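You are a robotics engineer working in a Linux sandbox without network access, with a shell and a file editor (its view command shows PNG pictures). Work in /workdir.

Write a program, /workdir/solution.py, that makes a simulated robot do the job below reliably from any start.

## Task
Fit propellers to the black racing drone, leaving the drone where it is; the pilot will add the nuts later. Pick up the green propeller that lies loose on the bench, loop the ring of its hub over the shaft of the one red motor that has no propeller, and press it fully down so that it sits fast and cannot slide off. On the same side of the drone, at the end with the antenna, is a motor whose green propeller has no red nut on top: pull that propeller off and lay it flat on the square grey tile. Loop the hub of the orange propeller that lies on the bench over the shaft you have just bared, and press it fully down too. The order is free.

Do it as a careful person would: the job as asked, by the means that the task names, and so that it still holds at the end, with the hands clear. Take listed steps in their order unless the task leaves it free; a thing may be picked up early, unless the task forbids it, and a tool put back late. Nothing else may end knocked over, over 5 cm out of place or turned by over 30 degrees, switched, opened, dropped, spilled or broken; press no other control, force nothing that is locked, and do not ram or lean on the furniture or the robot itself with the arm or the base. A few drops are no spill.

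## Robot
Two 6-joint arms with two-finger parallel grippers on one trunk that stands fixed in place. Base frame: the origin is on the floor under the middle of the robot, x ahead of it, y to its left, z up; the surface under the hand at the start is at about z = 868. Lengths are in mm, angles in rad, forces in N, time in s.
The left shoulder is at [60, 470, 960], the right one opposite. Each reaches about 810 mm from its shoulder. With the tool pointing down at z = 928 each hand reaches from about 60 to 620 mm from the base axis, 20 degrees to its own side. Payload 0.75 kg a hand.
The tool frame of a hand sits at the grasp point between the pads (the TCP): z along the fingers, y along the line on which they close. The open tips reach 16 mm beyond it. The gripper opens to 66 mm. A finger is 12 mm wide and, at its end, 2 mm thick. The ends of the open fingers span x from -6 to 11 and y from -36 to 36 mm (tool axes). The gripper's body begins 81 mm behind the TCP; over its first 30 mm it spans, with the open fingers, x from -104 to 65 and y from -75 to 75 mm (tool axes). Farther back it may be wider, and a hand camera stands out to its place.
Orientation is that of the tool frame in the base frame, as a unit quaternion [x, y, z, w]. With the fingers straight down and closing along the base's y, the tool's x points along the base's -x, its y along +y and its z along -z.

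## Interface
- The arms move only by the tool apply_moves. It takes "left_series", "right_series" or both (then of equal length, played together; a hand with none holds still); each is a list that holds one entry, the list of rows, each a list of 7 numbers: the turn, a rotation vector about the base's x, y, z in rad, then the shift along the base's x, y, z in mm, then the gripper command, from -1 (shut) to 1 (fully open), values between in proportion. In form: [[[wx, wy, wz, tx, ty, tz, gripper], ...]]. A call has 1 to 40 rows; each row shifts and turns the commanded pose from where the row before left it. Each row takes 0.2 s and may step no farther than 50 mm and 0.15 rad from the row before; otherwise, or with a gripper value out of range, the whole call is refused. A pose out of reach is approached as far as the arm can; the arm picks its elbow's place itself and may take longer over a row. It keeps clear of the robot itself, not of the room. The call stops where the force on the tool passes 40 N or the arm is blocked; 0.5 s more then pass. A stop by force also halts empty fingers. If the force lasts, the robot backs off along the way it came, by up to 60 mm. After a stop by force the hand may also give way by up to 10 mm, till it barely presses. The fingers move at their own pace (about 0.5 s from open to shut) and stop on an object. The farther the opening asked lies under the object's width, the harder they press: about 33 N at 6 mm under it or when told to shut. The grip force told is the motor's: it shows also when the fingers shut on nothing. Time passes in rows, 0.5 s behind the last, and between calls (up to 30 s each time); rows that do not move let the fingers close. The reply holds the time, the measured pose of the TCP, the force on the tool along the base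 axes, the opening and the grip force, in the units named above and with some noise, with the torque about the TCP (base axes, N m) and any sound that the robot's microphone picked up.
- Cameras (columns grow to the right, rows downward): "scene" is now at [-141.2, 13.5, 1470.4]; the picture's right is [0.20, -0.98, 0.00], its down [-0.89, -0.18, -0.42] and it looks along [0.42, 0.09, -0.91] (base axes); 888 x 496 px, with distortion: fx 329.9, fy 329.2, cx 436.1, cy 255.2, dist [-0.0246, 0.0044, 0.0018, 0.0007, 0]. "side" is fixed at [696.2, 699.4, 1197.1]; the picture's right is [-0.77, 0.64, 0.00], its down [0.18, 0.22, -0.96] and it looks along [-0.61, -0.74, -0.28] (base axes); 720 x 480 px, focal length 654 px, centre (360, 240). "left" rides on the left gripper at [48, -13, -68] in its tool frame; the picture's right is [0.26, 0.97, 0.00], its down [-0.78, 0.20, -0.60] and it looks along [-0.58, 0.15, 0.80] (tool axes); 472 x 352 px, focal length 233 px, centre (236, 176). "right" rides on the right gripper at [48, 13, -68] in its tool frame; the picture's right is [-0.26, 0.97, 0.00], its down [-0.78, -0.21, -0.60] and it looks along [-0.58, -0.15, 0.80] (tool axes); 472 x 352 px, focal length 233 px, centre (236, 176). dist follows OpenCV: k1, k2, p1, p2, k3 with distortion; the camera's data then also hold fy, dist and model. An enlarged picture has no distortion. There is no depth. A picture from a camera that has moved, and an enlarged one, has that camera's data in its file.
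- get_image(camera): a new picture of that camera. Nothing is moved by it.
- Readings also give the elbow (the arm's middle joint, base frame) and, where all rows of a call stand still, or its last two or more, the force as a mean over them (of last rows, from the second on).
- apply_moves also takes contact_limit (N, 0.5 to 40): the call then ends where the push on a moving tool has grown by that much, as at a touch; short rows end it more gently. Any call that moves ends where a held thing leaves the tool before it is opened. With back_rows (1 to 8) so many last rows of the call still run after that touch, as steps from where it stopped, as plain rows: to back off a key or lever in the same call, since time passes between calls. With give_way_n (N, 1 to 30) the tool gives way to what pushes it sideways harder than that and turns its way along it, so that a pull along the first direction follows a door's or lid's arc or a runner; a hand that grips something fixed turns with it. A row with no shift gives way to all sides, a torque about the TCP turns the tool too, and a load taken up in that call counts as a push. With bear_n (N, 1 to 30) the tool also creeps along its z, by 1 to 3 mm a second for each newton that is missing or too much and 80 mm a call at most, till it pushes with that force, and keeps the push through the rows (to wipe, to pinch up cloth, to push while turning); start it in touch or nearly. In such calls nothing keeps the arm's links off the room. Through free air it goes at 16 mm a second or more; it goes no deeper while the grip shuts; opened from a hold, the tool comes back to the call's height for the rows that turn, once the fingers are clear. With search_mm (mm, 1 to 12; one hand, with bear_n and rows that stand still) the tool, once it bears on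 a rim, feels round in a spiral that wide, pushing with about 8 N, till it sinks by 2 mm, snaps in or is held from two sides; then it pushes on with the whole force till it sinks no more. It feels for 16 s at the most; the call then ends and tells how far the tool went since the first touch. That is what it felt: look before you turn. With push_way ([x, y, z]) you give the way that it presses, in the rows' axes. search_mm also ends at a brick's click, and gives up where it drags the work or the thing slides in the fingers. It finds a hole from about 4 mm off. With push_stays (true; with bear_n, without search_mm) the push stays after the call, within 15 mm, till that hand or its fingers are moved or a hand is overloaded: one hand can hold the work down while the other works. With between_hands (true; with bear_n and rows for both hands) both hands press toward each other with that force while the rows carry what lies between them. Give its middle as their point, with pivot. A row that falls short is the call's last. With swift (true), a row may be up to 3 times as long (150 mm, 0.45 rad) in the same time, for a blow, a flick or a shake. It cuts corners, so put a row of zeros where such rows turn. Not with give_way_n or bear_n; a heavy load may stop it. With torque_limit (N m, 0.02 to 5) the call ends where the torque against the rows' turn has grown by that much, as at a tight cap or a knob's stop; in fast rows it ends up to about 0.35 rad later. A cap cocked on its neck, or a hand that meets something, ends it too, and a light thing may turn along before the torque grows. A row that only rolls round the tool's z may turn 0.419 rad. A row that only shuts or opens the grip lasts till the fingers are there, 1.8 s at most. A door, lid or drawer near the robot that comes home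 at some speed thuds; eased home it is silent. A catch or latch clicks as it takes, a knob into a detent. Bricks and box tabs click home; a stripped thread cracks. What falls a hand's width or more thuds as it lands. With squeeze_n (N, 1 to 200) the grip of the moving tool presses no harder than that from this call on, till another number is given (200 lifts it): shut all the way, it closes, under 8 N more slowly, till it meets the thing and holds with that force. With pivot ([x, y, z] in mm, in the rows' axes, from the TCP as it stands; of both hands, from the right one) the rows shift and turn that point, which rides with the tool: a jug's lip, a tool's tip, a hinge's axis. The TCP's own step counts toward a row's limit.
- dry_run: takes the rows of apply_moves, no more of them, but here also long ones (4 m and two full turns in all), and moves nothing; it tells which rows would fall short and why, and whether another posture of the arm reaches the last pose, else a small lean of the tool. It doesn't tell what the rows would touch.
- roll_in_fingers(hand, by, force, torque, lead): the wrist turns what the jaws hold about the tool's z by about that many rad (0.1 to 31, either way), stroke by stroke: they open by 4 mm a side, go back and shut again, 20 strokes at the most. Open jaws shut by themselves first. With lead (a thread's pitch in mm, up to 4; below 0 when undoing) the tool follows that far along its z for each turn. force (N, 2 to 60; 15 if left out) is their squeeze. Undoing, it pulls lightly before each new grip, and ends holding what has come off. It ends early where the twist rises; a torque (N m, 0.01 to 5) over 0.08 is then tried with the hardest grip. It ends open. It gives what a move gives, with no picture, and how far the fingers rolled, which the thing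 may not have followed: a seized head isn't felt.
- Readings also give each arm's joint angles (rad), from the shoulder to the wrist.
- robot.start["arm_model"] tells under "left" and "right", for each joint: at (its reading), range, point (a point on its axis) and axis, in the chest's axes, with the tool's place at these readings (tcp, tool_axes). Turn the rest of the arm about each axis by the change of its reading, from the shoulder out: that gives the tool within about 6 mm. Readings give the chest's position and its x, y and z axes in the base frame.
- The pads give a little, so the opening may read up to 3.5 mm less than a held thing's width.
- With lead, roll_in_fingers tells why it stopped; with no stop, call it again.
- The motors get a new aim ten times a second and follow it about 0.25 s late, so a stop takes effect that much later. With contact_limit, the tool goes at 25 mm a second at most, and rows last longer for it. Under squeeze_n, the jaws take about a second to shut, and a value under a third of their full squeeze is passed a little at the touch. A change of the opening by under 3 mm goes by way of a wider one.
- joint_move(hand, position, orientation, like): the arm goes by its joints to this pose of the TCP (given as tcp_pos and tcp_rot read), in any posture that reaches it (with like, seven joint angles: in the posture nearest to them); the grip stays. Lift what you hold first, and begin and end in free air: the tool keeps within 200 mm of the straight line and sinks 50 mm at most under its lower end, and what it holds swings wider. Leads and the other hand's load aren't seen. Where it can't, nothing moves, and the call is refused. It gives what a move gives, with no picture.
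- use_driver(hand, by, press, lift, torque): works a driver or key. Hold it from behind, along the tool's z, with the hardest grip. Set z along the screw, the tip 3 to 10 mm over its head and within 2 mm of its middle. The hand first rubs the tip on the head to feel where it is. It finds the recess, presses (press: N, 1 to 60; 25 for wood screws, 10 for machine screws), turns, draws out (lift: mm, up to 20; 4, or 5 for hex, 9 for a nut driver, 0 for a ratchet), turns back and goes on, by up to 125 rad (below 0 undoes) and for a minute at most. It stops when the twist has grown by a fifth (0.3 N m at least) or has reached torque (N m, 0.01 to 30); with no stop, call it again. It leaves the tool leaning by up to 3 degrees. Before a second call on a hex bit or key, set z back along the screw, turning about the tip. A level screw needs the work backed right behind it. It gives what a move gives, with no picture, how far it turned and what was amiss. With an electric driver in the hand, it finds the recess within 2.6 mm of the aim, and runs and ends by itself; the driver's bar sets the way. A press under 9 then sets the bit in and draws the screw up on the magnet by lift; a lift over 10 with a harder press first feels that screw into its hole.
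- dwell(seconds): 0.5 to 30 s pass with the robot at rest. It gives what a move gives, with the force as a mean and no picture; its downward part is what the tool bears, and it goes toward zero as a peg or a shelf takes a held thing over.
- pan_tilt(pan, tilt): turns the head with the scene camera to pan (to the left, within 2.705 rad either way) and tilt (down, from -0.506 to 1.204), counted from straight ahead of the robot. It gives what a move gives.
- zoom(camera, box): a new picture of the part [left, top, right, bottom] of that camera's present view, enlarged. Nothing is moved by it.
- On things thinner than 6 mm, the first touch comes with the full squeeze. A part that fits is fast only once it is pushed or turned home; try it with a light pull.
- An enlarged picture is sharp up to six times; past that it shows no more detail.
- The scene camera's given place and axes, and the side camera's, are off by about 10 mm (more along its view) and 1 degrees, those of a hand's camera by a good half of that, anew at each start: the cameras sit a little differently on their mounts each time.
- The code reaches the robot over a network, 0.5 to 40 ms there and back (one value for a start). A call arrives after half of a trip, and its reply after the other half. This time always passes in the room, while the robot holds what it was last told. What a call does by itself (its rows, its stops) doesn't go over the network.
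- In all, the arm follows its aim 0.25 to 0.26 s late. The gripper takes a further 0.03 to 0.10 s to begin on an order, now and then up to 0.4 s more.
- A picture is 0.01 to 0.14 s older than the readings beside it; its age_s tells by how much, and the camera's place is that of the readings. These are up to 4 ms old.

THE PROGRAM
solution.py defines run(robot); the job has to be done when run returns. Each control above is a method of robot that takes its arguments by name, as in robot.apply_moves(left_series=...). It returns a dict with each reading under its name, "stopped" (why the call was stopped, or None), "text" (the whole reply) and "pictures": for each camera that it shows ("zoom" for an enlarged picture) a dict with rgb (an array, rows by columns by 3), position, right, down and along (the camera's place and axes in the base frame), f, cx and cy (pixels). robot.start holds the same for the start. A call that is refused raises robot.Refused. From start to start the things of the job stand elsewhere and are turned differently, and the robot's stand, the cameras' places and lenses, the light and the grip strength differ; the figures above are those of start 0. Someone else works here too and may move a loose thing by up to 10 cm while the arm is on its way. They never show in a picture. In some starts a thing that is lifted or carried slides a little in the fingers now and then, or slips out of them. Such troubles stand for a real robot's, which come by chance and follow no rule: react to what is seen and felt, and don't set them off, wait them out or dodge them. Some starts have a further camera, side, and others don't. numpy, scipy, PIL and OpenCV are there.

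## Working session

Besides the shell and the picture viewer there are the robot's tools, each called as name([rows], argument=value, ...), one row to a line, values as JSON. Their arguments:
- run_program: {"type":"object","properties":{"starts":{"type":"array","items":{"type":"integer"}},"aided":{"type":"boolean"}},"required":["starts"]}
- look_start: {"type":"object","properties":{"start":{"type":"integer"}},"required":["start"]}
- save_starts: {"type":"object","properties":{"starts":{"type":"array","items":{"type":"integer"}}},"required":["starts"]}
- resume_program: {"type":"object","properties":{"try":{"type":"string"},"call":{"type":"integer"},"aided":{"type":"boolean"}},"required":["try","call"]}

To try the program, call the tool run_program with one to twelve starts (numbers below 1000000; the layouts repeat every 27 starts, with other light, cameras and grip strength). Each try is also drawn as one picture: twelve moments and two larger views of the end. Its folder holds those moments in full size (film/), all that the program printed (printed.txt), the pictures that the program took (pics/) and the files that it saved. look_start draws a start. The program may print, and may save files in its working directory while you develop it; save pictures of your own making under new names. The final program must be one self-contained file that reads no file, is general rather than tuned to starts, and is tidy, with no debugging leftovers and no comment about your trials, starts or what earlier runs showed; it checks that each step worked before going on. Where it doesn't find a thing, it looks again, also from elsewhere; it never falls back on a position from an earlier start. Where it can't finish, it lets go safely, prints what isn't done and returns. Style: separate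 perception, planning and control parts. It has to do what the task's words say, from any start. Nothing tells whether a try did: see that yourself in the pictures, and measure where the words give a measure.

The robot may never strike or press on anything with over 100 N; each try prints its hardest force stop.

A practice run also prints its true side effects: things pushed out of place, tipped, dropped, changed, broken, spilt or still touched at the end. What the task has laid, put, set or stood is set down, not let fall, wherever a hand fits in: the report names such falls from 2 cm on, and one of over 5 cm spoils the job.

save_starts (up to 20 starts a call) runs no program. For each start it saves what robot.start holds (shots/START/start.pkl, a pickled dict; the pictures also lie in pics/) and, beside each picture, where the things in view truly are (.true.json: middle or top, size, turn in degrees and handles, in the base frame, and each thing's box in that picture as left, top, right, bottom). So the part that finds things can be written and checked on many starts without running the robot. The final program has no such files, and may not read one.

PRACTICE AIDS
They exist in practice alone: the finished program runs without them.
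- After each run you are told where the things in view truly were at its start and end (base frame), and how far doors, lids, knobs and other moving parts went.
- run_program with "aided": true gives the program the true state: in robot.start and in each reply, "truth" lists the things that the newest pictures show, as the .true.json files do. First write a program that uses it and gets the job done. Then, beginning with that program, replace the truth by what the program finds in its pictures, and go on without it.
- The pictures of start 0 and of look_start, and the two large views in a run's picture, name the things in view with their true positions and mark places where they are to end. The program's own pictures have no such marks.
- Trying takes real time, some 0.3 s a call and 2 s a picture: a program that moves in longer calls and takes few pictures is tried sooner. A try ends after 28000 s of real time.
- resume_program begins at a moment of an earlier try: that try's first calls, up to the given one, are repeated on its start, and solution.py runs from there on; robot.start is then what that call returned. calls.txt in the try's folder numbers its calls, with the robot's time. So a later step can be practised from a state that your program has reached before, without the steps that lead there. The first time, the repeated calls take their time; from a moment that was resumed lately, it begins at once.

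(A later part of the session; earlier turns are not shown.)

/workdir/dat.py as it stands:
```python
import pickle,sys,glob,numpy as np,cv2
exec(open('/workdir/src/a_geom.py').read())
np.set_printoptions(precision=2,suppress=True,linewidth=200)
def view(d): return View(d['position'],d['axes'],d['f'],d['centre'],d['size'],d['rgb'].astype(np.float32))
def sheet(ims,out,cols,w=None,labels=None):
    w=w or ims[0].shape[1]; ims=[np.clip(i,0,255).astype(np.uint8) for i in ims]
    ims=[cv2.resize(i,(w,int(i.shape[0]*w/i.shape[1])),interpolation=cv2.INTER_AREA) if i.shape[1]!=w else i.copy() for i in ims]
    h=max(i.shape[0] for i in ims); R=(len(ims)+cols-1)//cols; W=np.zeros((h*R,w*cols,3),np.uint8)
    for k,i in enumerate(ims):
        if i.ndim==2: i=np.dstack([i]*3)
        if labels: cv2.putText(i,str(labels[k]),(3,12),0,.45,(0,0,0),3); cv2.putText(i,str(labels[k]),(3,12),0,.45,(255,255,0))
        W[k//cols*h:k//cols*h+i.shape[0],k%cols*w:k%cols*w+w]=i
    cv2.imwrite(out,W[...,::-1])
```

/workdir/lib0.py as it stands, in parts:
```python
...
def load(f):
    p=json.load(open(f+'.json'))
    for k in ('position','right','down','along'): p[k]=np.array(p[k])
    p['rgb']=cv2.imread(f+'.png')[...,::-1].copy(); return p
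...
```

```bash
cd /workdir && cat src/ctl0.py src/exp1.py
```

```text
JOINT_PLAY = np.array([3.5, 19.0, 7.5, 5.0, 4.0, 4.0]) * 1e-3
OPEN_WIDTH = 66.0


class Rig:
    def __init__(self, robot):
        self.robot, self.state = robot, robot.start
        self.cameras = {n: View.of(p) for n, p in robot.start["pictures"].items()}
        self.left, self.right = Arm(self, "left"), Arm(self, "right")
        self.n = 0; self.truth = {}; self.note(robot.start)

    def note(self, r):
        t = r.get('truth') or []
        if isinstance(t, dict): t = t.get('things', [])
        for x in t: self.truth[x['name']] = x

    def call(self, name, **arguments):
        reply = getattr(self.robot, name)(**arguments)
        self.n += 1; self.note(reply)
        if "left_tcp_pos" in reply:
            self.state = reply
        return reply

    def zoom(self, name, camera, pixel, times):
        half = camera.size / times / 2
        middle = np.clip(pixel, half, camera.size - half)
        box = [*(middle - half).tolist(), *(middle + half).tolist()]
        return View.of(self.call("zoom", camera=name, box=box)["pictures"]["zoom"])


class Arm:
    def __init__(self, rig, name):
        self.rig, self.name = rig, name
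        start = rig.state
        self.chain = Chain(start["arm_model"][name], start["chest position"], start["chest axes"])
        camera = rig.cameras[name]
        self.mount = replace(camera, position=(camera.position - self.tcp) @ self.axes,
                             axes=self.axes.T @ camera.axes, rgb=None)
        self.lead = np.zeros(6)
        self.opening = OPEN_WIDTH

    def reading(self, key):
        return np.array(self.rig.state[f"{self.name}_{key}"], float)

    tcp = property(lambda self: self.reading("tcp_pos"))
    axes = property(lambda self: Rotation.from_quat(self.reading("tcp_rot")).as_matrix())
    joints = property(lambda self: self.reading("joint angles")[self.chain.used])
    width = property(lambda self: float(self.reading("width")))
    force = property(lambda self: self.reading("wrist_force"))

    @property
    def camera(self):
        return replace(self.mount, position=self.tcp + self.axes @ self.mount.position,
                       axes=self.axes @ self.mount.axes)

    def look(self, point, times):
        camera = self.camera
        return self.rig.zoom(self.name, camera, camera.project(point), times)

    def play(self, steps, **options):
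        grip = 2 * self.opening / OPEN_WIDTH - 1
        rows = [[*map(float, step), grip] for step in steps]
        before = self.joints
        reply = self.rig.call("apply_moves", **{f"{self.name}_series": [rows]}, **options)
        moved = self.joints - before
        jacobian = self.chain.forward(self.joints)[2]
        asked = np.linalg.lstsq(jacobian, np.roll(np.sum(steps, 0), 3), rcond=None)[0]
        self.lead = np.where(abs(moved) > 0.0025, np.sign(moved) * JOINT_PLAY,
                             np.clip(self.lead + asked - moved, -JOINT_PLAY, JOINT_PLAY))
        return reply

    def command_for(self, shift, tolerance):
        jacobian = self.chain.forward(self.joints)[2]
        inverse = np.linalg.pinv(jacobian)[:, :3]
        command = np.zeros(3)
        for _ in range(600):
            lead = self.lead + inverse @ command
            miss = shift - jacobian[:3] @ (lead - np.clip(lead, -JOINT_PLAY, JOINT_PLAY))
            miss -= np.clip(miss, -tolerance, tolerance)
            if np.linalg.norm(miss) < 0.02:
                break
            command += 0.3 * miss / max(np.linalg.norm(miss), 0.3) * max(1.0, np.linalg.norm(miss))
        return command

    def travel(self, tcp, axes=None, pace=35.0, **options):
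        spin = np.zeros(3) if axes is None else rotvec_of(axes @ self.axes.T)
        shift = np.array(tcp, float) - self.tcp
        count = int(np.clip(np.ceil(max(np.linalg.norm(shift) / pace, np.linalg.norm(spin) / 0.12)), 1, 38))
        step = np.r_[spin, shift] / count
        return self.play([step] * (count - 1) + [step * 0.7, step * 0.3], **options)

    def settle(self, tcp, tolerance=(0.3, 0.3, 0.6), tries=6, log=False):
        tolerance = np.broadcast_to(np.array(tolerance, float), 3)
        for _ in range(tries):
            miss = tcp - self.tcp
            if np.all(abs(miss) <= tolerance):
                return True
            command = self.command_for(miss, tolerance * 0.3)
            count = int(np.ceil(np.linalg.norm(command) / 8 + 1e-9))
            self.play([np.r_[0, 0, 0, command] / count] * count)
            if log: print('   settle', miss, '->', tcp - self.tcp, 'cmd', command, 'lead', np.round(self.lead * 1e3))
        return bool(np.all(abs(tcp - self.tcp) <= tolerance))

    def grip(self, opening, **options):
        self.opening = opening
        return self.play([np.zeros(6)] * 2, **options)
import pickle
np.set_printoptions(precision=2,suppress=True,linewidth=200)
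def torques(arm):
    _,R,J=arm.chain.forward(arm.joints)
    Jw=J[:3]+np.cross(J[3:].T,-arm.chain.hand_length*R[:,2]).T
    return Jw.T@arm.force/1000+J[3:].T@arm.reading('wrist_torque'),J
K=np.array([130.,150,330,25,110,20]); MID=np.array([0,.8,.25,0,0,0])
def solve(arm,miss,play,creep):
    tau,J=torques(arm); lead=-(tau-MID)/K; inv=np.linalg.pinv(J)[:,:3]
    lead=np.clip(lead,-play,play); lead[[0,3,5]]*=.5
    cmd=np.zeros(3)
    for _ in range(300):
        l=lead+inv@cmd; p=play*(1-creep)
        dq=l-np.clip(l,-p,p)
        m=miss-J[:3]@dq
        if np.linalg.norm(m)<.1: break
        cmd+=.3*m/max(np.linalg.norm(m),.5)*max(.5,np.linalg.norm(m))
    return cmd,J
PL=np.array([3,19,6,5,3.5,4])*1e-3
def A(arm,miss): return [np.r_[0,0,0,miss]]+[np.zeros(6)]*6
def B(arm,miss):
    cmd,J=solve(arm,miss,PL,np.array([1,0,1,0,1,0])); d=np.r_[0,0,0,J[:3]@np.array([2.5,0,4.5,0,-4.5,0])*1e-3]; z=np.zeros(6)
    return [np.r_[0,0,0,cmd]+d,z,-2*d,z,d,z,z]
def C(arm,miss):
    cmd,J=solve(arm,miss,PL,np.array([.6,0,.6,0,.6,0])); return [np.r_[0,0,0,cmd]]+[np.zeros(6)]*6
def D(arm,miss):
    cmd,J=solve(arm,miss,PL,np.array([.4,0,.4,0,.4,0])); return [np.r_[0,0,0,cmd]/4]*4+[np.zeros(6)]*2
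def run(robot):
    rig=Rig(robot); L,R=rig.left,rig.right; out=[]
    L.travel([330,330,1120]); rng=np.random.default_rng(0)
    for name,p,ax in (('near',[350,-200,990],tool_axes(4.2)),('far',[230,120,990],tool_axes(4.4,.5))):
        R.travel([300,-50,1020],ax)
        for f in (A,B,C,D):
            R.travel(p+15*UP,ax); R.travel(p,pace=5); rig.call('dwell',seconds=2); T=R.tcp; E=[]
            for k in range(7):
                T=T+np.r_[rng.uniform(-2,2,2),rng.uniform(-3,0)]; e=[]
                for i in range(5):
                    r=R.play(f(R,T-R.tcp)); e.append(T-R.tcp)
                    if r['stopped']: print('STOP',r['stopped'])
                rig.call('dwell',seconds=2); e.append(T-R.tcp); E.append(e)
            E=np.array(E); print(name,f.__name__,'lateral',np.sqrt((E[...,:2]**2).sum(-1).mean(0)),'z',np.sqrt((E[...,2]**2).mean(0)),'spare',R.chain.spare_reach(R.tcp,R.axes))
```

```bash
cd /workdir && cat src/fit0.py t1.py t2.py
```

```text
# ======================================================================
# Perception: fitting outlines
# ======================================================================

def sample(image, pixels):
    """The image's values at these pixel positions, interpolated."""
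    flat = (np.asarray(pixels, np.float32) - 0.5).reshape(-1, 2)
    padded = np.resize(flat, (-(-len(flat) // 1024), 1024, 2))
    values = cv2.remap(image, padded, None, cv2.INTER_LINEAR, borderMode=cv2.BORDER_REPLICATE)
    return values.reshape(-1, *image.shape[2:])[:len(flat)].reshape(*pixels.shape[:-1], *image.shape[2:])


def chroma(rgb):
    return (rgb + 6.0) / (rgb.sum(-1, keepdims=True) + 18.0)


def revolve(*profile):
    """Points on circles about z, one for each (radius, height)."""
    ring = heading(np.linspace(0, 2 * np.pi, 72, endpoint=False))
    return np.vstack([radius * ring + height * UP for radius, height in profile])


def any_edge(inside, outside):
    return np.linalg.norm(inside - outside, axis=-1) / ((inside + outside).mean(-1) + 60.0)


def dark_inside(inside, outside):
    return np.maximum((outside - inside).mean(-1), 0) / ((inside + outside).mean(-1) + 30.0) * 1.7


def coloured_inside(colour):
    def cue(inside, outside):
        inner, outer = (np.linalg.norm(chroma(side) - colour, axis=-1) for side in (inside, outside))
        return 3.0 * np.maximum(outer - inner, 0)
    return cue


@dataclass
class Part:
    """A convex piece of a thing, and how its outline shows in a picture."""
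    points: np.ndarray
    cue: callable
    weight: float = 1.0
    keep: callable = None


@dataclass
class Pose:
    place: np.ndarray
    axes: np.ndarray
    quality: float = 0.0

    def at(self, local):
        return self.place + np.asarray(local, float) @ self.axes.T

    @property
    def axis(self):
        return self.axes[:, 2]


def outline(view, part, pose, hidden=(), spacing=3.0):
    """Points of the part that lie on its outline in this view, their pixels and outward normals."""
    pixels = view.project(pose.at(part.points))
    hull = cv2.convexHull(pixels.astype(np.float32), returnPoints=False)[:, 0]
    hull = np.r_[hull, hull[0]]
    sides = np.diff(pixels[hull], axis=0)
    along = np.r_[0, np.cumsum(np.linalg.norm(sides, axis=1) + 1e-9)]
    stops = np.linspace(0, along[-1], int(np.clip(along[-1] / spacing, 16, 240)), endpoint=False)
    side = np.searchsorted(along, stops, "right") - 1
    share = ((stops - along[side]) / np.diff(along)[side])[:, None]
    local = part.points[hull[side]] * (1 - share) + part.points[hull[side + 1]] * share
    normals = unit(sides[side, ::-1] * [1, -1])
    pixels = view.project(pose.at(local))
    good = view.shows(pixels, 3.0)
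    if part.keep:
        good &= part.keep(local)
    for polygon in hidden:
        good &= [cv2.pointPolygonTest(polygon, tuple(p), True) < -3 for p in pixels.tolist()]
    return local[good], pixels[good], normals[good]


def silhouette(view, points):
    return cv2.convexHull(view.project(points).astype(np.float32))


def edge_strength(image, cue, pixels, normals, gap):
    return cue(sample(image, pixels - gap * normals), sample(image, pixels + gap * normals))


def search_pose(view, parts, pose, reach, depth, hidden=()):
    """The place within `reach` across the view and `depth` along it where the outlines match best."""
    step = max(1.5, reach * view.scale(pose.place) / 14)
    image = cv2.GaussianBlur(view.rgb, (0, 0), 0.55 * step)
    ticks = np.arange(-14, 15) * step
    ticks = ticks[abs(ticks) <= reach * view.scale(pose.place) + 1e-6]
    shifts = np.stack(np.meshgrid(ticks, ticks), -1).reshape(-1, 1, 2)
    sight = unit(pose.place - view.position)
    best = (-1.0, pose.place)
    for farther in np.linspace(-depth, depth, 7 if depth > 5 else 3):
        trial = Pose(pose.place + farther * sight, pose.axes)
        score, total = np.zeros(len(shifts)), 1e-6
        for part in parts:
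            _, pixels, normals = outline(view, part, trial, hidden, 2 * step)
            if len(pixels):
                score += part.weight * np.tanh(edge_strength(image, part.cue, pixels + shifts, normals, step) / 0.25).sum(1)
                total += part.weight * len(pixels)
        k = np.argmax(score)
        place = trial.place + view.axes[:, :2] @ shifts[k, 0] / view.scale(trial.place)
        best = max(best, (score[k] / total, place), key=lambda entry: entry[0])
    return Pose(best[1], pose.axes, best[0])


def find_edges(image, cue, pixels, normals, reach):
    """How far along each normal the edge lies, and how much to trust it."""
    offsets = np.arange(-reach - 1, reach + 1.01, 0.5)
    points = pixels[:, None] + offsets[:, None] * normals[:, None]
    strength = edge_strength(image, cue, points, normals[:, None], 1.25)
    peak = np.argmax((strength * np.exp(-0.5 * (offsets / (1.3 * reach)) ** 2))[:, 2:-2], 1) + 2
    change = edge_strength(image, lambda a, b: ((a - b) ** 2).sum(-1), points, normals[:, None], 0.75)
    found = offsets[peak]
    for _ in range(3):
        mass = change * np.exp(-0.5 * ((offsets - found[:, None]) / 1.2) ** 2) + 1e-9
        found = (mass * offsets).sum(1) / mass.sum(1)
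    return found, np.tanh(strength[np.arange(len(peak)), peak] / 0.15)


def refine_pose(views, parts, pose, tilt=0.0, hidden=None, reaches=(6, 4, 3, 2.5, 2.5, 2.5), log=None):
    """Moves the pose until its outlines lie on the edges; `tilt` is how unsure its axis is."""
    images = [cv2.GaussianBlur(view.rgb, (0, 0), 0.8) for view in views]
    place, axes, tilted = pose.place.copy(), pose.axes, np.zeros(2)
    for reach in reaches:
        rows, misses, trust, weights = [], [], [], []
        if log is not None: log.clear()
        for view, image in zip(views, images):
            for part in parts:
                local, pixels, normals = outline(view, part, Pose(place, axes), hidden(view) if hidden else ())
                if not len(local):
                    continue
                miss, sure = find_edges(image, part.cue, pixels, normals, reach)
                arms = local @ axes.T
                motions = [*np.eye(3), *(np.cross(axis, arms) * 0.01 for axis in np.eye(3)[:2])]
                rows.append(np.column_stack([((view.project(place + arms + 0.1 * m) - pixels) * normals).sum(1) * 10
                                             for m in motions]))
                misses.append(miss), trust.append(sure), weights.append(np.full(len(miss), part.weight))
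                if log is not None: log.append((view, part, local, pixels, normals, miss, sure))
        if not rows:
            return Pose(place, axes, 0.0)
        rows, misses, trust, weights = (np.concatenate(a) for a in (rows, misses, trust, weights))
        stiffness = np.diag([0.02] * 3 + [8.0 * (0.01 / max(tilt, 1e-5)) ** 2] * 2)
        step = np.zeros(5)
        for _ in range(8):
            w = weights * trust / (1 + ((misses - rows @ step) / (0.25 * reach)) ** 2) ** 2
            step = np.linalg.solve(rows.T @ (rows * w[:, None]) + stiffness,
                                   rows.T @ (w * misses) - stiffness @ np.r_[0, 0, 0, tilted])
        place, axes, tilted = place + step[:3], turn(np.r_[step[3:], 0] * 0.01) @ axes, tilted + step[3:]
    return Pose(place, axes, float(np.average(trust * (abs(misses - rows @ step) < 1.0), weights=weights)))
from dat import *
exec(open('src/fit0.py').read())
def draw(v,log,mag=2):
    im=cv2.resize(np.clip(v.rgb,0,255).astype(np.uint8),None,fx=mag,fy=mag,interpolation=cv2.INTER_CUBIC)
    for vw,part,local,px,n,miss,sure in log:
        if vw is not v: continue
        for p,nn,m,s in zip(px,n,miss,sure):
            c=(0,0,255) if abs(m)<1 and s>.3 else (255,255,0) if s>.3 else (255,255,255)
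            cv2.circle(im,tuple(np.round((p*mag-.5)*16).astype(int)),14,c,-1,cv2.LINE_AA,4)
    return im
def report(v,pose,log):
    print('   ',pose.place,'tilt',np.degrees(pose.axis[:2]),'q %.2f'%pose.quality,' | '.join('%.2f(%d%%)'%(np.median(m[(s>.3)])/v.scale(pose.place),100*np.mean((abs(m)<1)&(s>.3))) for _,_,_,_,_,m,s in log))
def hubparts(col,R=6.8,H=7,r=2.55): return [Part(revolve((R,0),(R,H)),coloured_inside(col)),Part(revolve((R,H)),any_edge,.5),Part(revolve((r,H)),any_edge,.7)]
def motorparts(col): return [Part(revolve((13.4,0),(14,-1.5),(14,-14.5)),coloured_inside(col)),Part(revolve((11.6,0)),dark_inside,.7),Part(revolve((13.4,0)),any_edge,.3),Part(revolve((2.5,1.1),(2.5,15.4),(2.05,17.4)),any_edge,1),Part(revolve((1.15,17.4)),dark_inside,2)]
if __name__=='__main__':
    d=pickle.load(open('runs/007_start1/data.pkl','rb')); ims=[]
    C={'green':chroma(np.array([25,175,90.])),'orange':chroma(np.array([200,92,25.])),'red':chroma(np.array([130,40,50.]))}
    for n,px,z,parts in (('green_far',(278,180),878,hubparts(C['green'])),('green_near',(299,168),878,hubparts(C['green'])),('orange_far',(291,176),878,hubparts(C['orange'])),('orange_near',(313,172),878,hubparts(C['orange'])),('rear_near',(249,185),907,hubparts(C['green'])),('bare_far',(232,137),905,motorparts(C['red'])),('bare_near',(238,117),905,motorparts(C['red'])),('lrear_near',(226,186),907,hubparts(C['green']))):
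        v=view(d[n]); p=Pose(v.on_level(np.array(px,float),z),np.eye(3)); print(n,p.place)
        p=search_pose(v,parts,p,3,15); print('   ',p.place,p.quality); log=[]
        q=refine_pose([v],parts,p,0,log=log); report(v,q,log)
        q=refine_pose([v],parts,q,.1,log=log); report(v,q,log)
        im=draw(v,log,3); c=(v.project(q.place)*3).astype(int); h=330 if 'bare' in n else 200; im=np.pad(im,((h,h),(h,h),(0,0)))[c[1]:c[1]+2*h,c[0]:c[0]+2*h]; ims.append(cv2.resize(im,(450,450),interpolation=cv2.INTER_AREA))
    sheet(ims,'v/a.png',4)
from t1 import *
def fingers(w,g,h=14):
    a,t,k1,k2,ky=g; P=[]
    for s in (1,-1):
        pts=[(x,s*(w/2+y),16) for x in (-a,a) for y in (0,t)]+[(x,s*(w/2+y),16-h) for x in (-a-k2*h,a+k1*h) for y in (0,t+ky*h)]
        P.append(Part(np.array(pts,float),dark_inside,1,lambda l:l[:,2]>16-h+.5))
    return P
if __name__=='__main__':
    d=pickle.load(open('runs/007_start1/data.pkl','rb')); g=np.array([1.7,2,.25,.25,.5]); ims=[]
    def loc(n):
        e=d[n]; v=view(e); return replace(v,position=(v.position-e['tcp'])@e['tool'],axes=e['tool'].T@v.axes),float(e['width'])
    for names in (('green_wide','green_tips','green_near','orange_near','orange_tips'),('lrear_wide','lrear_tips','lrear_near','ltile_near','ltile_tips')):
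        V=[loc(n) for n in names]; off=search_pose(V[0][0],fingers(V[0][1],g),Pose(np.zeros(3),np.eye(3)),9,8).place; print(off)
        x=np.r_[off,g,0,0,0,0]
        for reach in (8,8,5,4,3,3,2):
            data=[]
            for v,w in V:
                im=cv2.GaussianBlur(v.rgb,(0,0),.8)
                for k,part in enumerate(fingers(w+x[8],x[3:8])):
                    pose=Pose(x[:3],turn(x[9:]*.01)); l,px,n=outline(v,part,pose)
                    if not len(l): continue
                    m,s=find_edges(im,dark_inside,px,n,reach); data.append((v,w,k,px+m[:,None]*n,s))
            def res(x):
                r=[]
                for v,w,k,P,s in data:
                    poly=silhouette(v,Pose(x[:3],turn(x[9:]*.01)).at(fingers(w+x[8],x[3:8],20)[k].points))
                    r.append(s*[cv2.pointPolygonTest(poly,tuple(p),True) for p in P.tolist()])
                return np.r_[np.concatenate(r),x[8]*3,x[9:]*1.]
            x=optimize.least_squares(res,x,loss='cauchy',f_scale=.2*reach,jac=lambda x:np.column_stack([(res(x+e*.01)-res(x-e*.01))/.02 for e in np.eye(12)])).x
        print(np.round(x,3).tolist(),np.median(abs(res(x))))
        for v,w in V[1:3]:
            log=[]; refine_pose([v],fingers(w+x[8],x[3:8]),Pose(x[:3],turn(x[9:]*.01)),0,reaches=(2,),log=log); ims.append(draw(v,log))
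    sheet(ims,'v/a.png',2)
```

```bash
cd /workdir && cat src/collect.py dat.py mont.py; cat shots/0/pics/000_scene.true.json | head -150
```

```text
import pickle
np.set_printoptions(precision=2,suppress=True,linewidth=200)
def lean_for(arm,tcp,yaw):
    for l in np.radians(np.arange(0,45)):
        if arm.chain.spare_reach(tcp,tool_axes(yaw,l))>12: return l
def run(robot):
    rig=Rig(robot); L,R=rig.left,rig.right; data={}
    def keep(n,v,a=None):
        data[n]=dict(position=v.position,axes=v.axes,f=v.f,centre=v.centre,size=v.size,rgb=v.rgb.astype(np.uint8))
        if a: data[n].update(tcp=a.tcp,tool=a.axes,width=a.width)
    L.travel([330,300,1120]); R.travel([330,-300,1120])
    rig.call('pan_tilt',pan=0.1,tilt=0.92)
    cam=View.of(rig.call('get_image',camera='scene')['pictures']['scene']); keep('scene',cam)
    T=lambda n:np.array(rig.truth[n]['centre'],float)
    keep('over',rig.zoom('scene',cam,cam.project(np.array([350,50,880.])),1.8))
    keep('drone',rig.zoom('scene',cam,cam.project(T('racing drone')),3.5))
    keep('tile',rig.zoom('scene',cam,cam.project(T('fireproof tile')),4))
    green=T('front left propeller')-[1.7,12.9,0]; orange=green+[55.5,-104,0]
    keep('props',rig.zoom('scene',cam,cam.project((green+orange)/2),4))
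    rear=T('rear left motor')+[0,0,12]; bare=T('front left motor')+[0,0,20]
    for arm,n,p,yaw in ((R,'green',green,240),(R,'orange',orange,240),(R,'rear',rear,240),(R,'bare',bare,255),(L,'lrear',rear,115),(L,'ltile',T('fireproof tile'),165)):
        if n=='lrear': R.travel([R.tcp[0],R.tcp[1]-80,1020]); R.travel([330,-300,1100],tool_axes(np.radians(240)))
        if n=='bare': R.travel(rear+[0,0,90])
        yaw=np.radians(yaw); l=lean_for(arm,p+[0,0,75],yaw); A=tool_axes(yaw,l)
        arm.opening=66
        if n=='lrear': arm.travel(p+[-30,100,130],A)
        arm.travel(p+[0,0,85]-16*A[:,2]*[1,1,0],A); print(n,np.degrees(l),arm.tcp)
        arm.settle(p+[0,0,75]-16*A[:,2]*[1,1,0],log=True)
        keep(n+'_wide',arm.look(arm.tcp,1),arm)
        keep(n+'_tips',arm.look(arm.tcp+16*A[:,2],2),arm)
        keep(n+'_far',arm.look(p,3),arm)
        arm.grip(26)
        arm.settle(p+[0,0,42]-16*A[:,2]*[1,1,0],log=True)
        keep(n+'_near',arm.look(p,3),arm)
        for d in ([1,0,0],[0,1,0],[-2,-1,0],[0,0,-2]): arm.settle(arm.tcp+d,log=True)
        keep(n+'_near2',arm.look(p,3),arm)
        arm.travel(arm.tcp+[0,0,45])
        if n=='lrear': arm.travel(p+[-30,100,130],A)
    data['truth']=rig.truth
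    pickle.dump(data,open('data.pkl','wb'))
import pickle,sys,glob,numpy as np,cv2
exec(open('/workdir/src/a_geom.py').read())
np.set_printoptions(precision=2,suppress=True,linewidth=200)
def view(d): return View(d['position'],d['axes'],d['f'],d['centre'],d['size'],d['rgb'].astype(np.float32))
def sheet(ims,out,cols,w=None,labels=None):
    w=w or ims[0].shape[1]; ims=[np.clip(i,0,255).astype(np.uint8) for i in ims]
    ims=[cv2.resize(i,(w,int(i.shape[0]*w/i.shape[1])),interpolation=cv2.INTER_AREA) if i.shape[1]!=w else i.copy() for i in ims]
    h=max(i.shape[0] for i in ims); R=(len(ims)+cols-1)//cols; W=np.zeros((h*R,w*cols,3),np.uint8)
    for k,i in enumerate(ims):
        if i.ndim==2: i=np.dstack([i]*3)
        if labels: cv2.putText(i,str(labels[k]),(3,12),0,.45,(0,0,0),3); cv2.putText(i,str(labels[k]),(3,12),0,.45,(255,255,0))
        W[k//cols*h:k//cols*h+i.shape[0],k%cols*w:k%cols*w+w]=i
    cv2.imwrite(out,W[...,::-1])
import sys
from PIL import Image, ImageDraw
def mont(files,out,cols=3,w=None):
    ims=[Image.open(f).convert('RGB') for f in files]
    w=w or max(i.width for i in ims)
    ims=[i.resize((w,int(i.height*w/i.width)),Image.LANCZOS) if i.width!=w else i for i in ims]
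    h=max(i.height for i in ims); rows=(len(ims)+cols-1)//cols
    W=Image.new('RGB',(w*cols,h*rows))
    for k,(i,f) in enumerate(zip(ims,files)):
        ImageDraw.Draw(i).text((3,3),f.split('/')[-1][:-4],fill=(255,255,0))
        W.paste(i,((k%cols)*w,(k//cols)*h))
    W.save(out)
if __name__=='__main__':
    mont(sys.argv[4:],sys.argv[1],int(sys.argv[2]),int(sys.argv[3]) or None)
{"time_s": 0.0, "things": [{"name": "front left motor", "centre": [183.0, 89.0, 889.0], "moves": "turns", "axis": [0.0, 0.0, 1.0], "pivot": [183.0, 89.0, 876.0], "now": -0.0, "shut_open": [0.0, 360.0], "box": [423, 216, 438, 231]}, {"name": "rear left propeller", "centre": [310.0, -25.0, 901.0], "size": [111.0, 105.0, 9.0], "yaw": -90.0, "tilt": 0, "foot_top_z": [897.0, 906.0], "box": [470, 160, 522, 201]}, {"name": "fireproof tile", "centre": [299.0, 375.0, 871.0], "size": [130.0, 130.0, 7.0], "yaw": -90.0, "tilt": 0, "foot_top_z": [868.0, 874.0], "box": [280, 135, 354, 191]}, {"name": "rear left motor", "centre": [298.0, -30.0, 889.0], "moves": "turns", "axis": [0.0, 0.0, 1.0], "pivot": [298.0, -30.0, 876.0], "now": -0.0, "shut_open": [0.0, 360.0], "box": [490, 179, 505, 195]}, {"name": "drone antenna", "centre": [404.0, 41.0, 940.0], "size": [47.0, 63.0, 79.0], "yaw": -135.0, "tilt": 0, "foot_top_z": [901.0, 979.0], "box": [466, 110, 488, 153]}, {"name": "racing drone", "centre": [321.0, 99.0, 887.0], "size": [264.0, 213.0, 39.0], "yaw": -135.0, "tilt": 0, "foot_top_z": [868.0, 907.0], "box": [369, 123, 508, 239]}, {"name": "drone battery socket", "centre": [396.0, 11.0, 889.0], "moves": "turns", "axis": [-0.74, -0.67, 0.0], "pivot": [390.0, 17.0, 887.0], "now": -0.0, "shut_open": [0.0, 25.0], "box": [481, 144, 492, 155]}, {"name": "front right propeller nut", "centre": [357.0, 244.0, 905.0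], "size": [9.0, 8.0, 7.0], "yaw": -85.0, "tilt": 40, "foot_top_z": [899.0, 911.0]}, {"name": "front right propeller", "centre": [350.0, 255.0, 899.0], "size": [102.0, 111.0, 9.0], "yaw": -85.0, "tilt": 40, "foot_top_z": [851.0, 948.0], "box": [356, 139, 398, 148]}, {"name": "rear right propeller nut", "centre": [448.0, 112.0, 908.0], "size": [9.0, 8.0, 7.0], "yaw": -90.0, "tilt": 0, "foot_top_z": [905.0, 911.0]}, {"name": "front right motor", "centre": [345.0, 239.0, 890.0], "moves": "turns", "axis": [0.6, 0.23, 0.77], "pivot": [338.0, 236.0, 881.0], "now": -0.0, "shut_open": [0.0, 360.0], "box": [374, 139, 387, 155]}, {"name": "rear right propeller", "centre": [447.0, 98.0, 901.0], "size": [99.0, 112.0, 9.0], "yaw": -90.0, "tilt": 0, "foot_top_z": [897.0, 906.0], "box": [427, 111, 473, 138]}, {"name": "front left propeller", "centre": [305.0, -172.0, 873.0], "size": [111.0, 105.0, 9.0], "yaw": -30.0, "tilt": 0, "foot_top_z": [868.0, 877.0], "box": [541, 190, 591, 230]}, {"name": "rear right motor", "centre": [448.0, 112.0, 889.0], "moves": "turns", "axis": [0.0, 0.0, 1.0], "pivot": [448.0, 112.0, 876.0], "now": -0.0, "shut_open": [0.0, 360.0], "box": [439, 117, 451, 133]}, {"name": "anticlockwise spare propeller", "centre": [339.0, -285.0, 873.0], "size": [111.0, 105.0, 9.0], "yaw": -90.0, "tilt": 0, "foot_top_z": [868.0, 877.0], "box": [590, 174, 642, 216]}, {"name": "plywood strip", "centre": [452.0, -133.0, 877.0], "size": [200.0, 70.0, 18.0], "yaw": -117.0, "tilt": 0, "foot_top_z": [868.0, 885.0], "box": [504, 114, 597, 179]}]}
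```

View /workdir/start0/pics/000_scene.png

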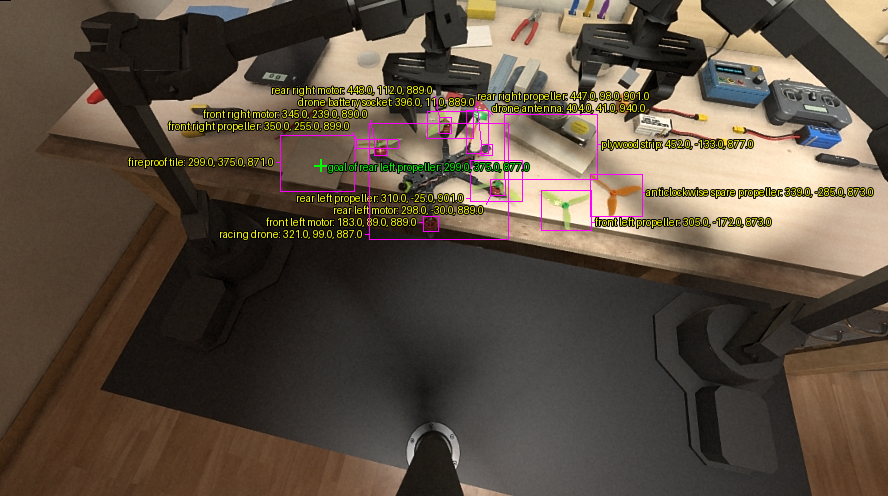

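```bash
cd /workdir && cat > tmp.py <<'E'
from dat import *
d=pickle.load(open('runs/007_start1/data.pkl','rb'))
print(list(d))
sheet([d[n]['rgb'] for n in ('over','drone','props','tile')],'v/a.png',2,800)
sheet([d[n]['rgb'] for n in ('green_wide','green_far','green_near','rear_wide','rear_far','rear_near','bare_wide','bare_far','bare_near')],'v/b.png',3)
E
python3 tmp.py
```

```text
['scene', 'over', 'drone', 'tile', 'props', 'green_wide', 'green_tips', 'green_far', 'green_near', 'green_near2', 'orange_wide', 'orange_tips', 'orange_far', 'orange_near', 'orange_near2', 'rear_wide', 'rear_tips', 'rear_far', 'rear_near', 'rear_near2', 'bare_wide', 'bare_tips', 'bare_far', 'bare_near', 'bare_near2', 'lrear_wide', 'lrear_tips', 'lrear_far', 'lrear_near', 'lrear_near2', 'ltile_wide', 'ltile_tips', 'ltile_far', 'ltile_near', 'ltile_near2', 'truth']
```

View /workdir/v/a.png

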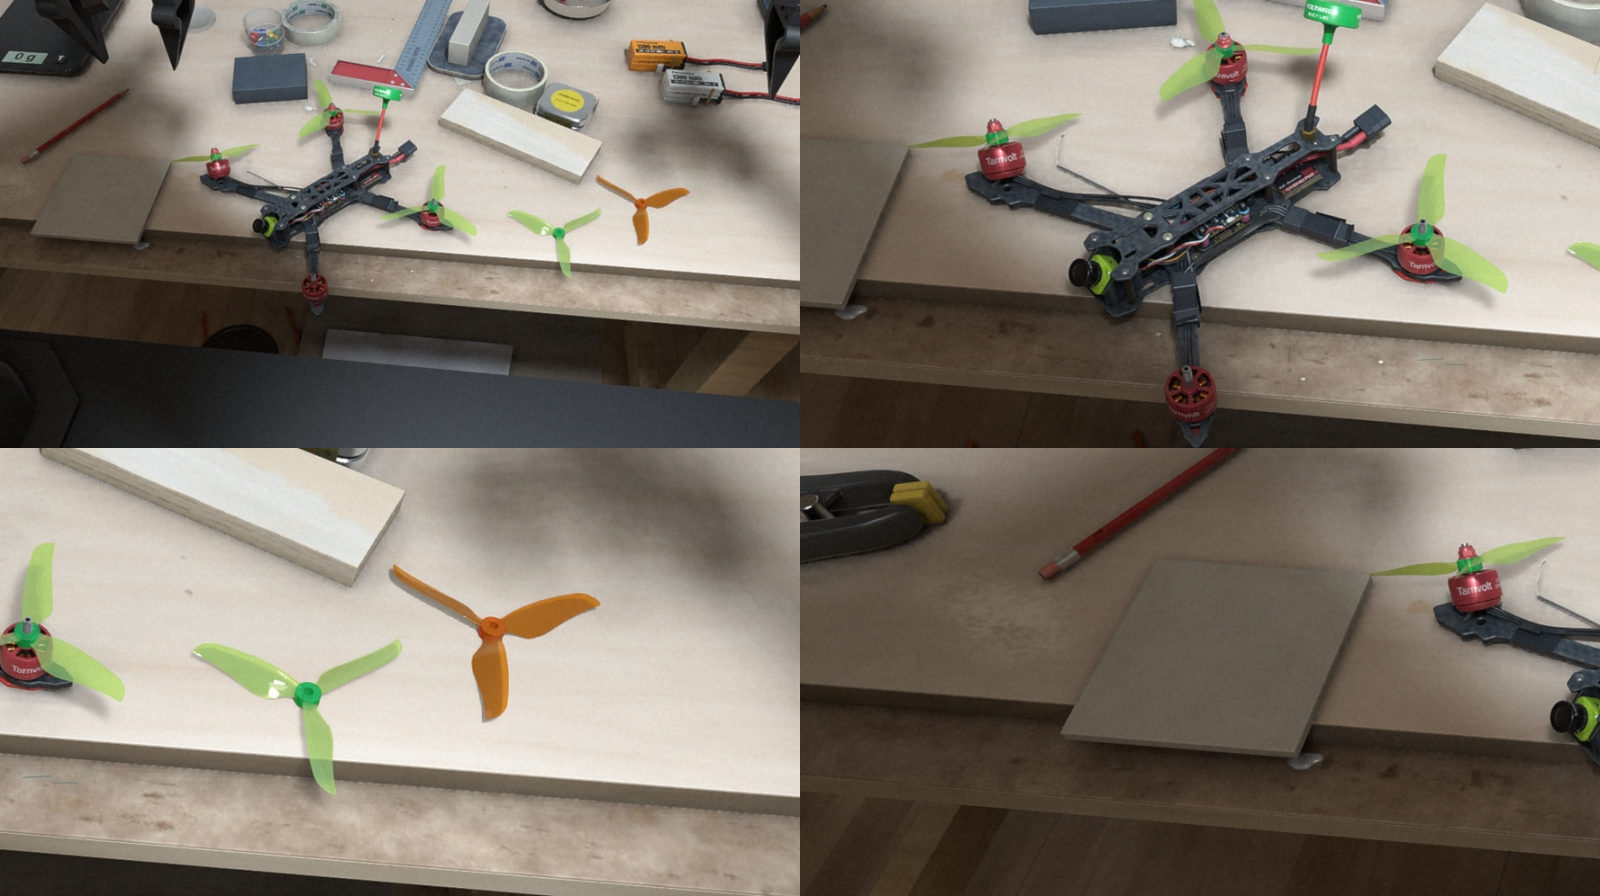

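View /workdir/v/b.png

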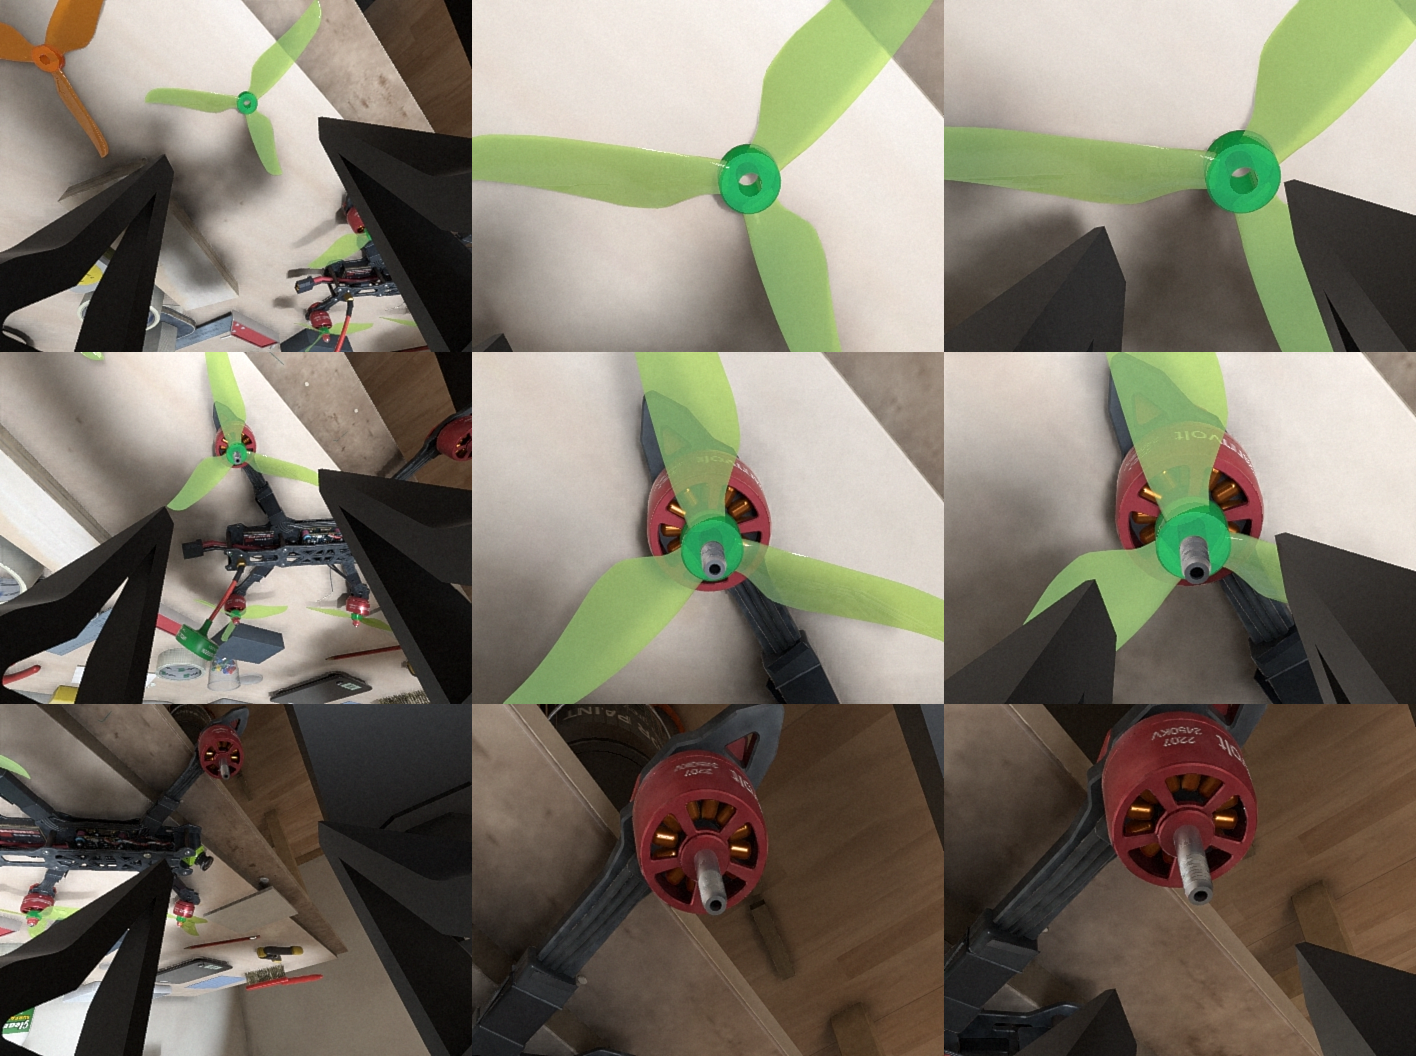

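```bash
cd /workdir && time python3 t2.py; grep -n "" runs/009_start3/calls.txt | head -5; sed -n 1,5p runs/009_start3/printed.txt
```

```text
[0.56 2.17 4.14]
[-1.776, 2.566, 4.67, 5.046, 1.637, 0.242, 0.112, 0.345, 0.021, 0.926, 0.073, 0.32] 0.37613342126606325
[-0.73 -3.32  6.75]
[-2.353, -3.424, 5.386, 5.058, 1.255, 0.209, 0.167, 0.41, 0.525, -0.841, 0.054, -0.322] 0.4313104142830779
1:1 2.4 s apply_moves
2:2 5.0 s apply_moves
3:3 6.7 s apply_moves
4:4 7.8 s apply_moves
5:5 10.4 s dwell
near A lateral [1.11 0.54 0.5  0.82 1.01 0.81] z [1.17 1.31 1.45 1.28 0.79 0.83] spare 153.52891727067447
near B lateral [0.72 0.56 0.47 0.46 0.49 0.52] z [0.72 0.75 0.57 0.52 0.53 0.57] spare 147.55764621452118
near C lateral [1.   0.59 0.57 0.54 0.42 0.5 ] z [1.29 0.61 0.4  0.27 0.2  0.31] spare 152.05958878774072
near D lateral [0.81 0.47 0.46 0.47 0.42 0.51] z [0.74 0.56 0.24 0.16 0.15 0.31] spare 145.6242089550479
far A lateral [1.55 0.69 0.69 0.51 0.51 0.49] z [3.05 2.06 1.85 1.62 1.77 1.86] spare 44.4298587237264
real	0m6.962s
user	0m5.066s
sys	0m0.280s
```

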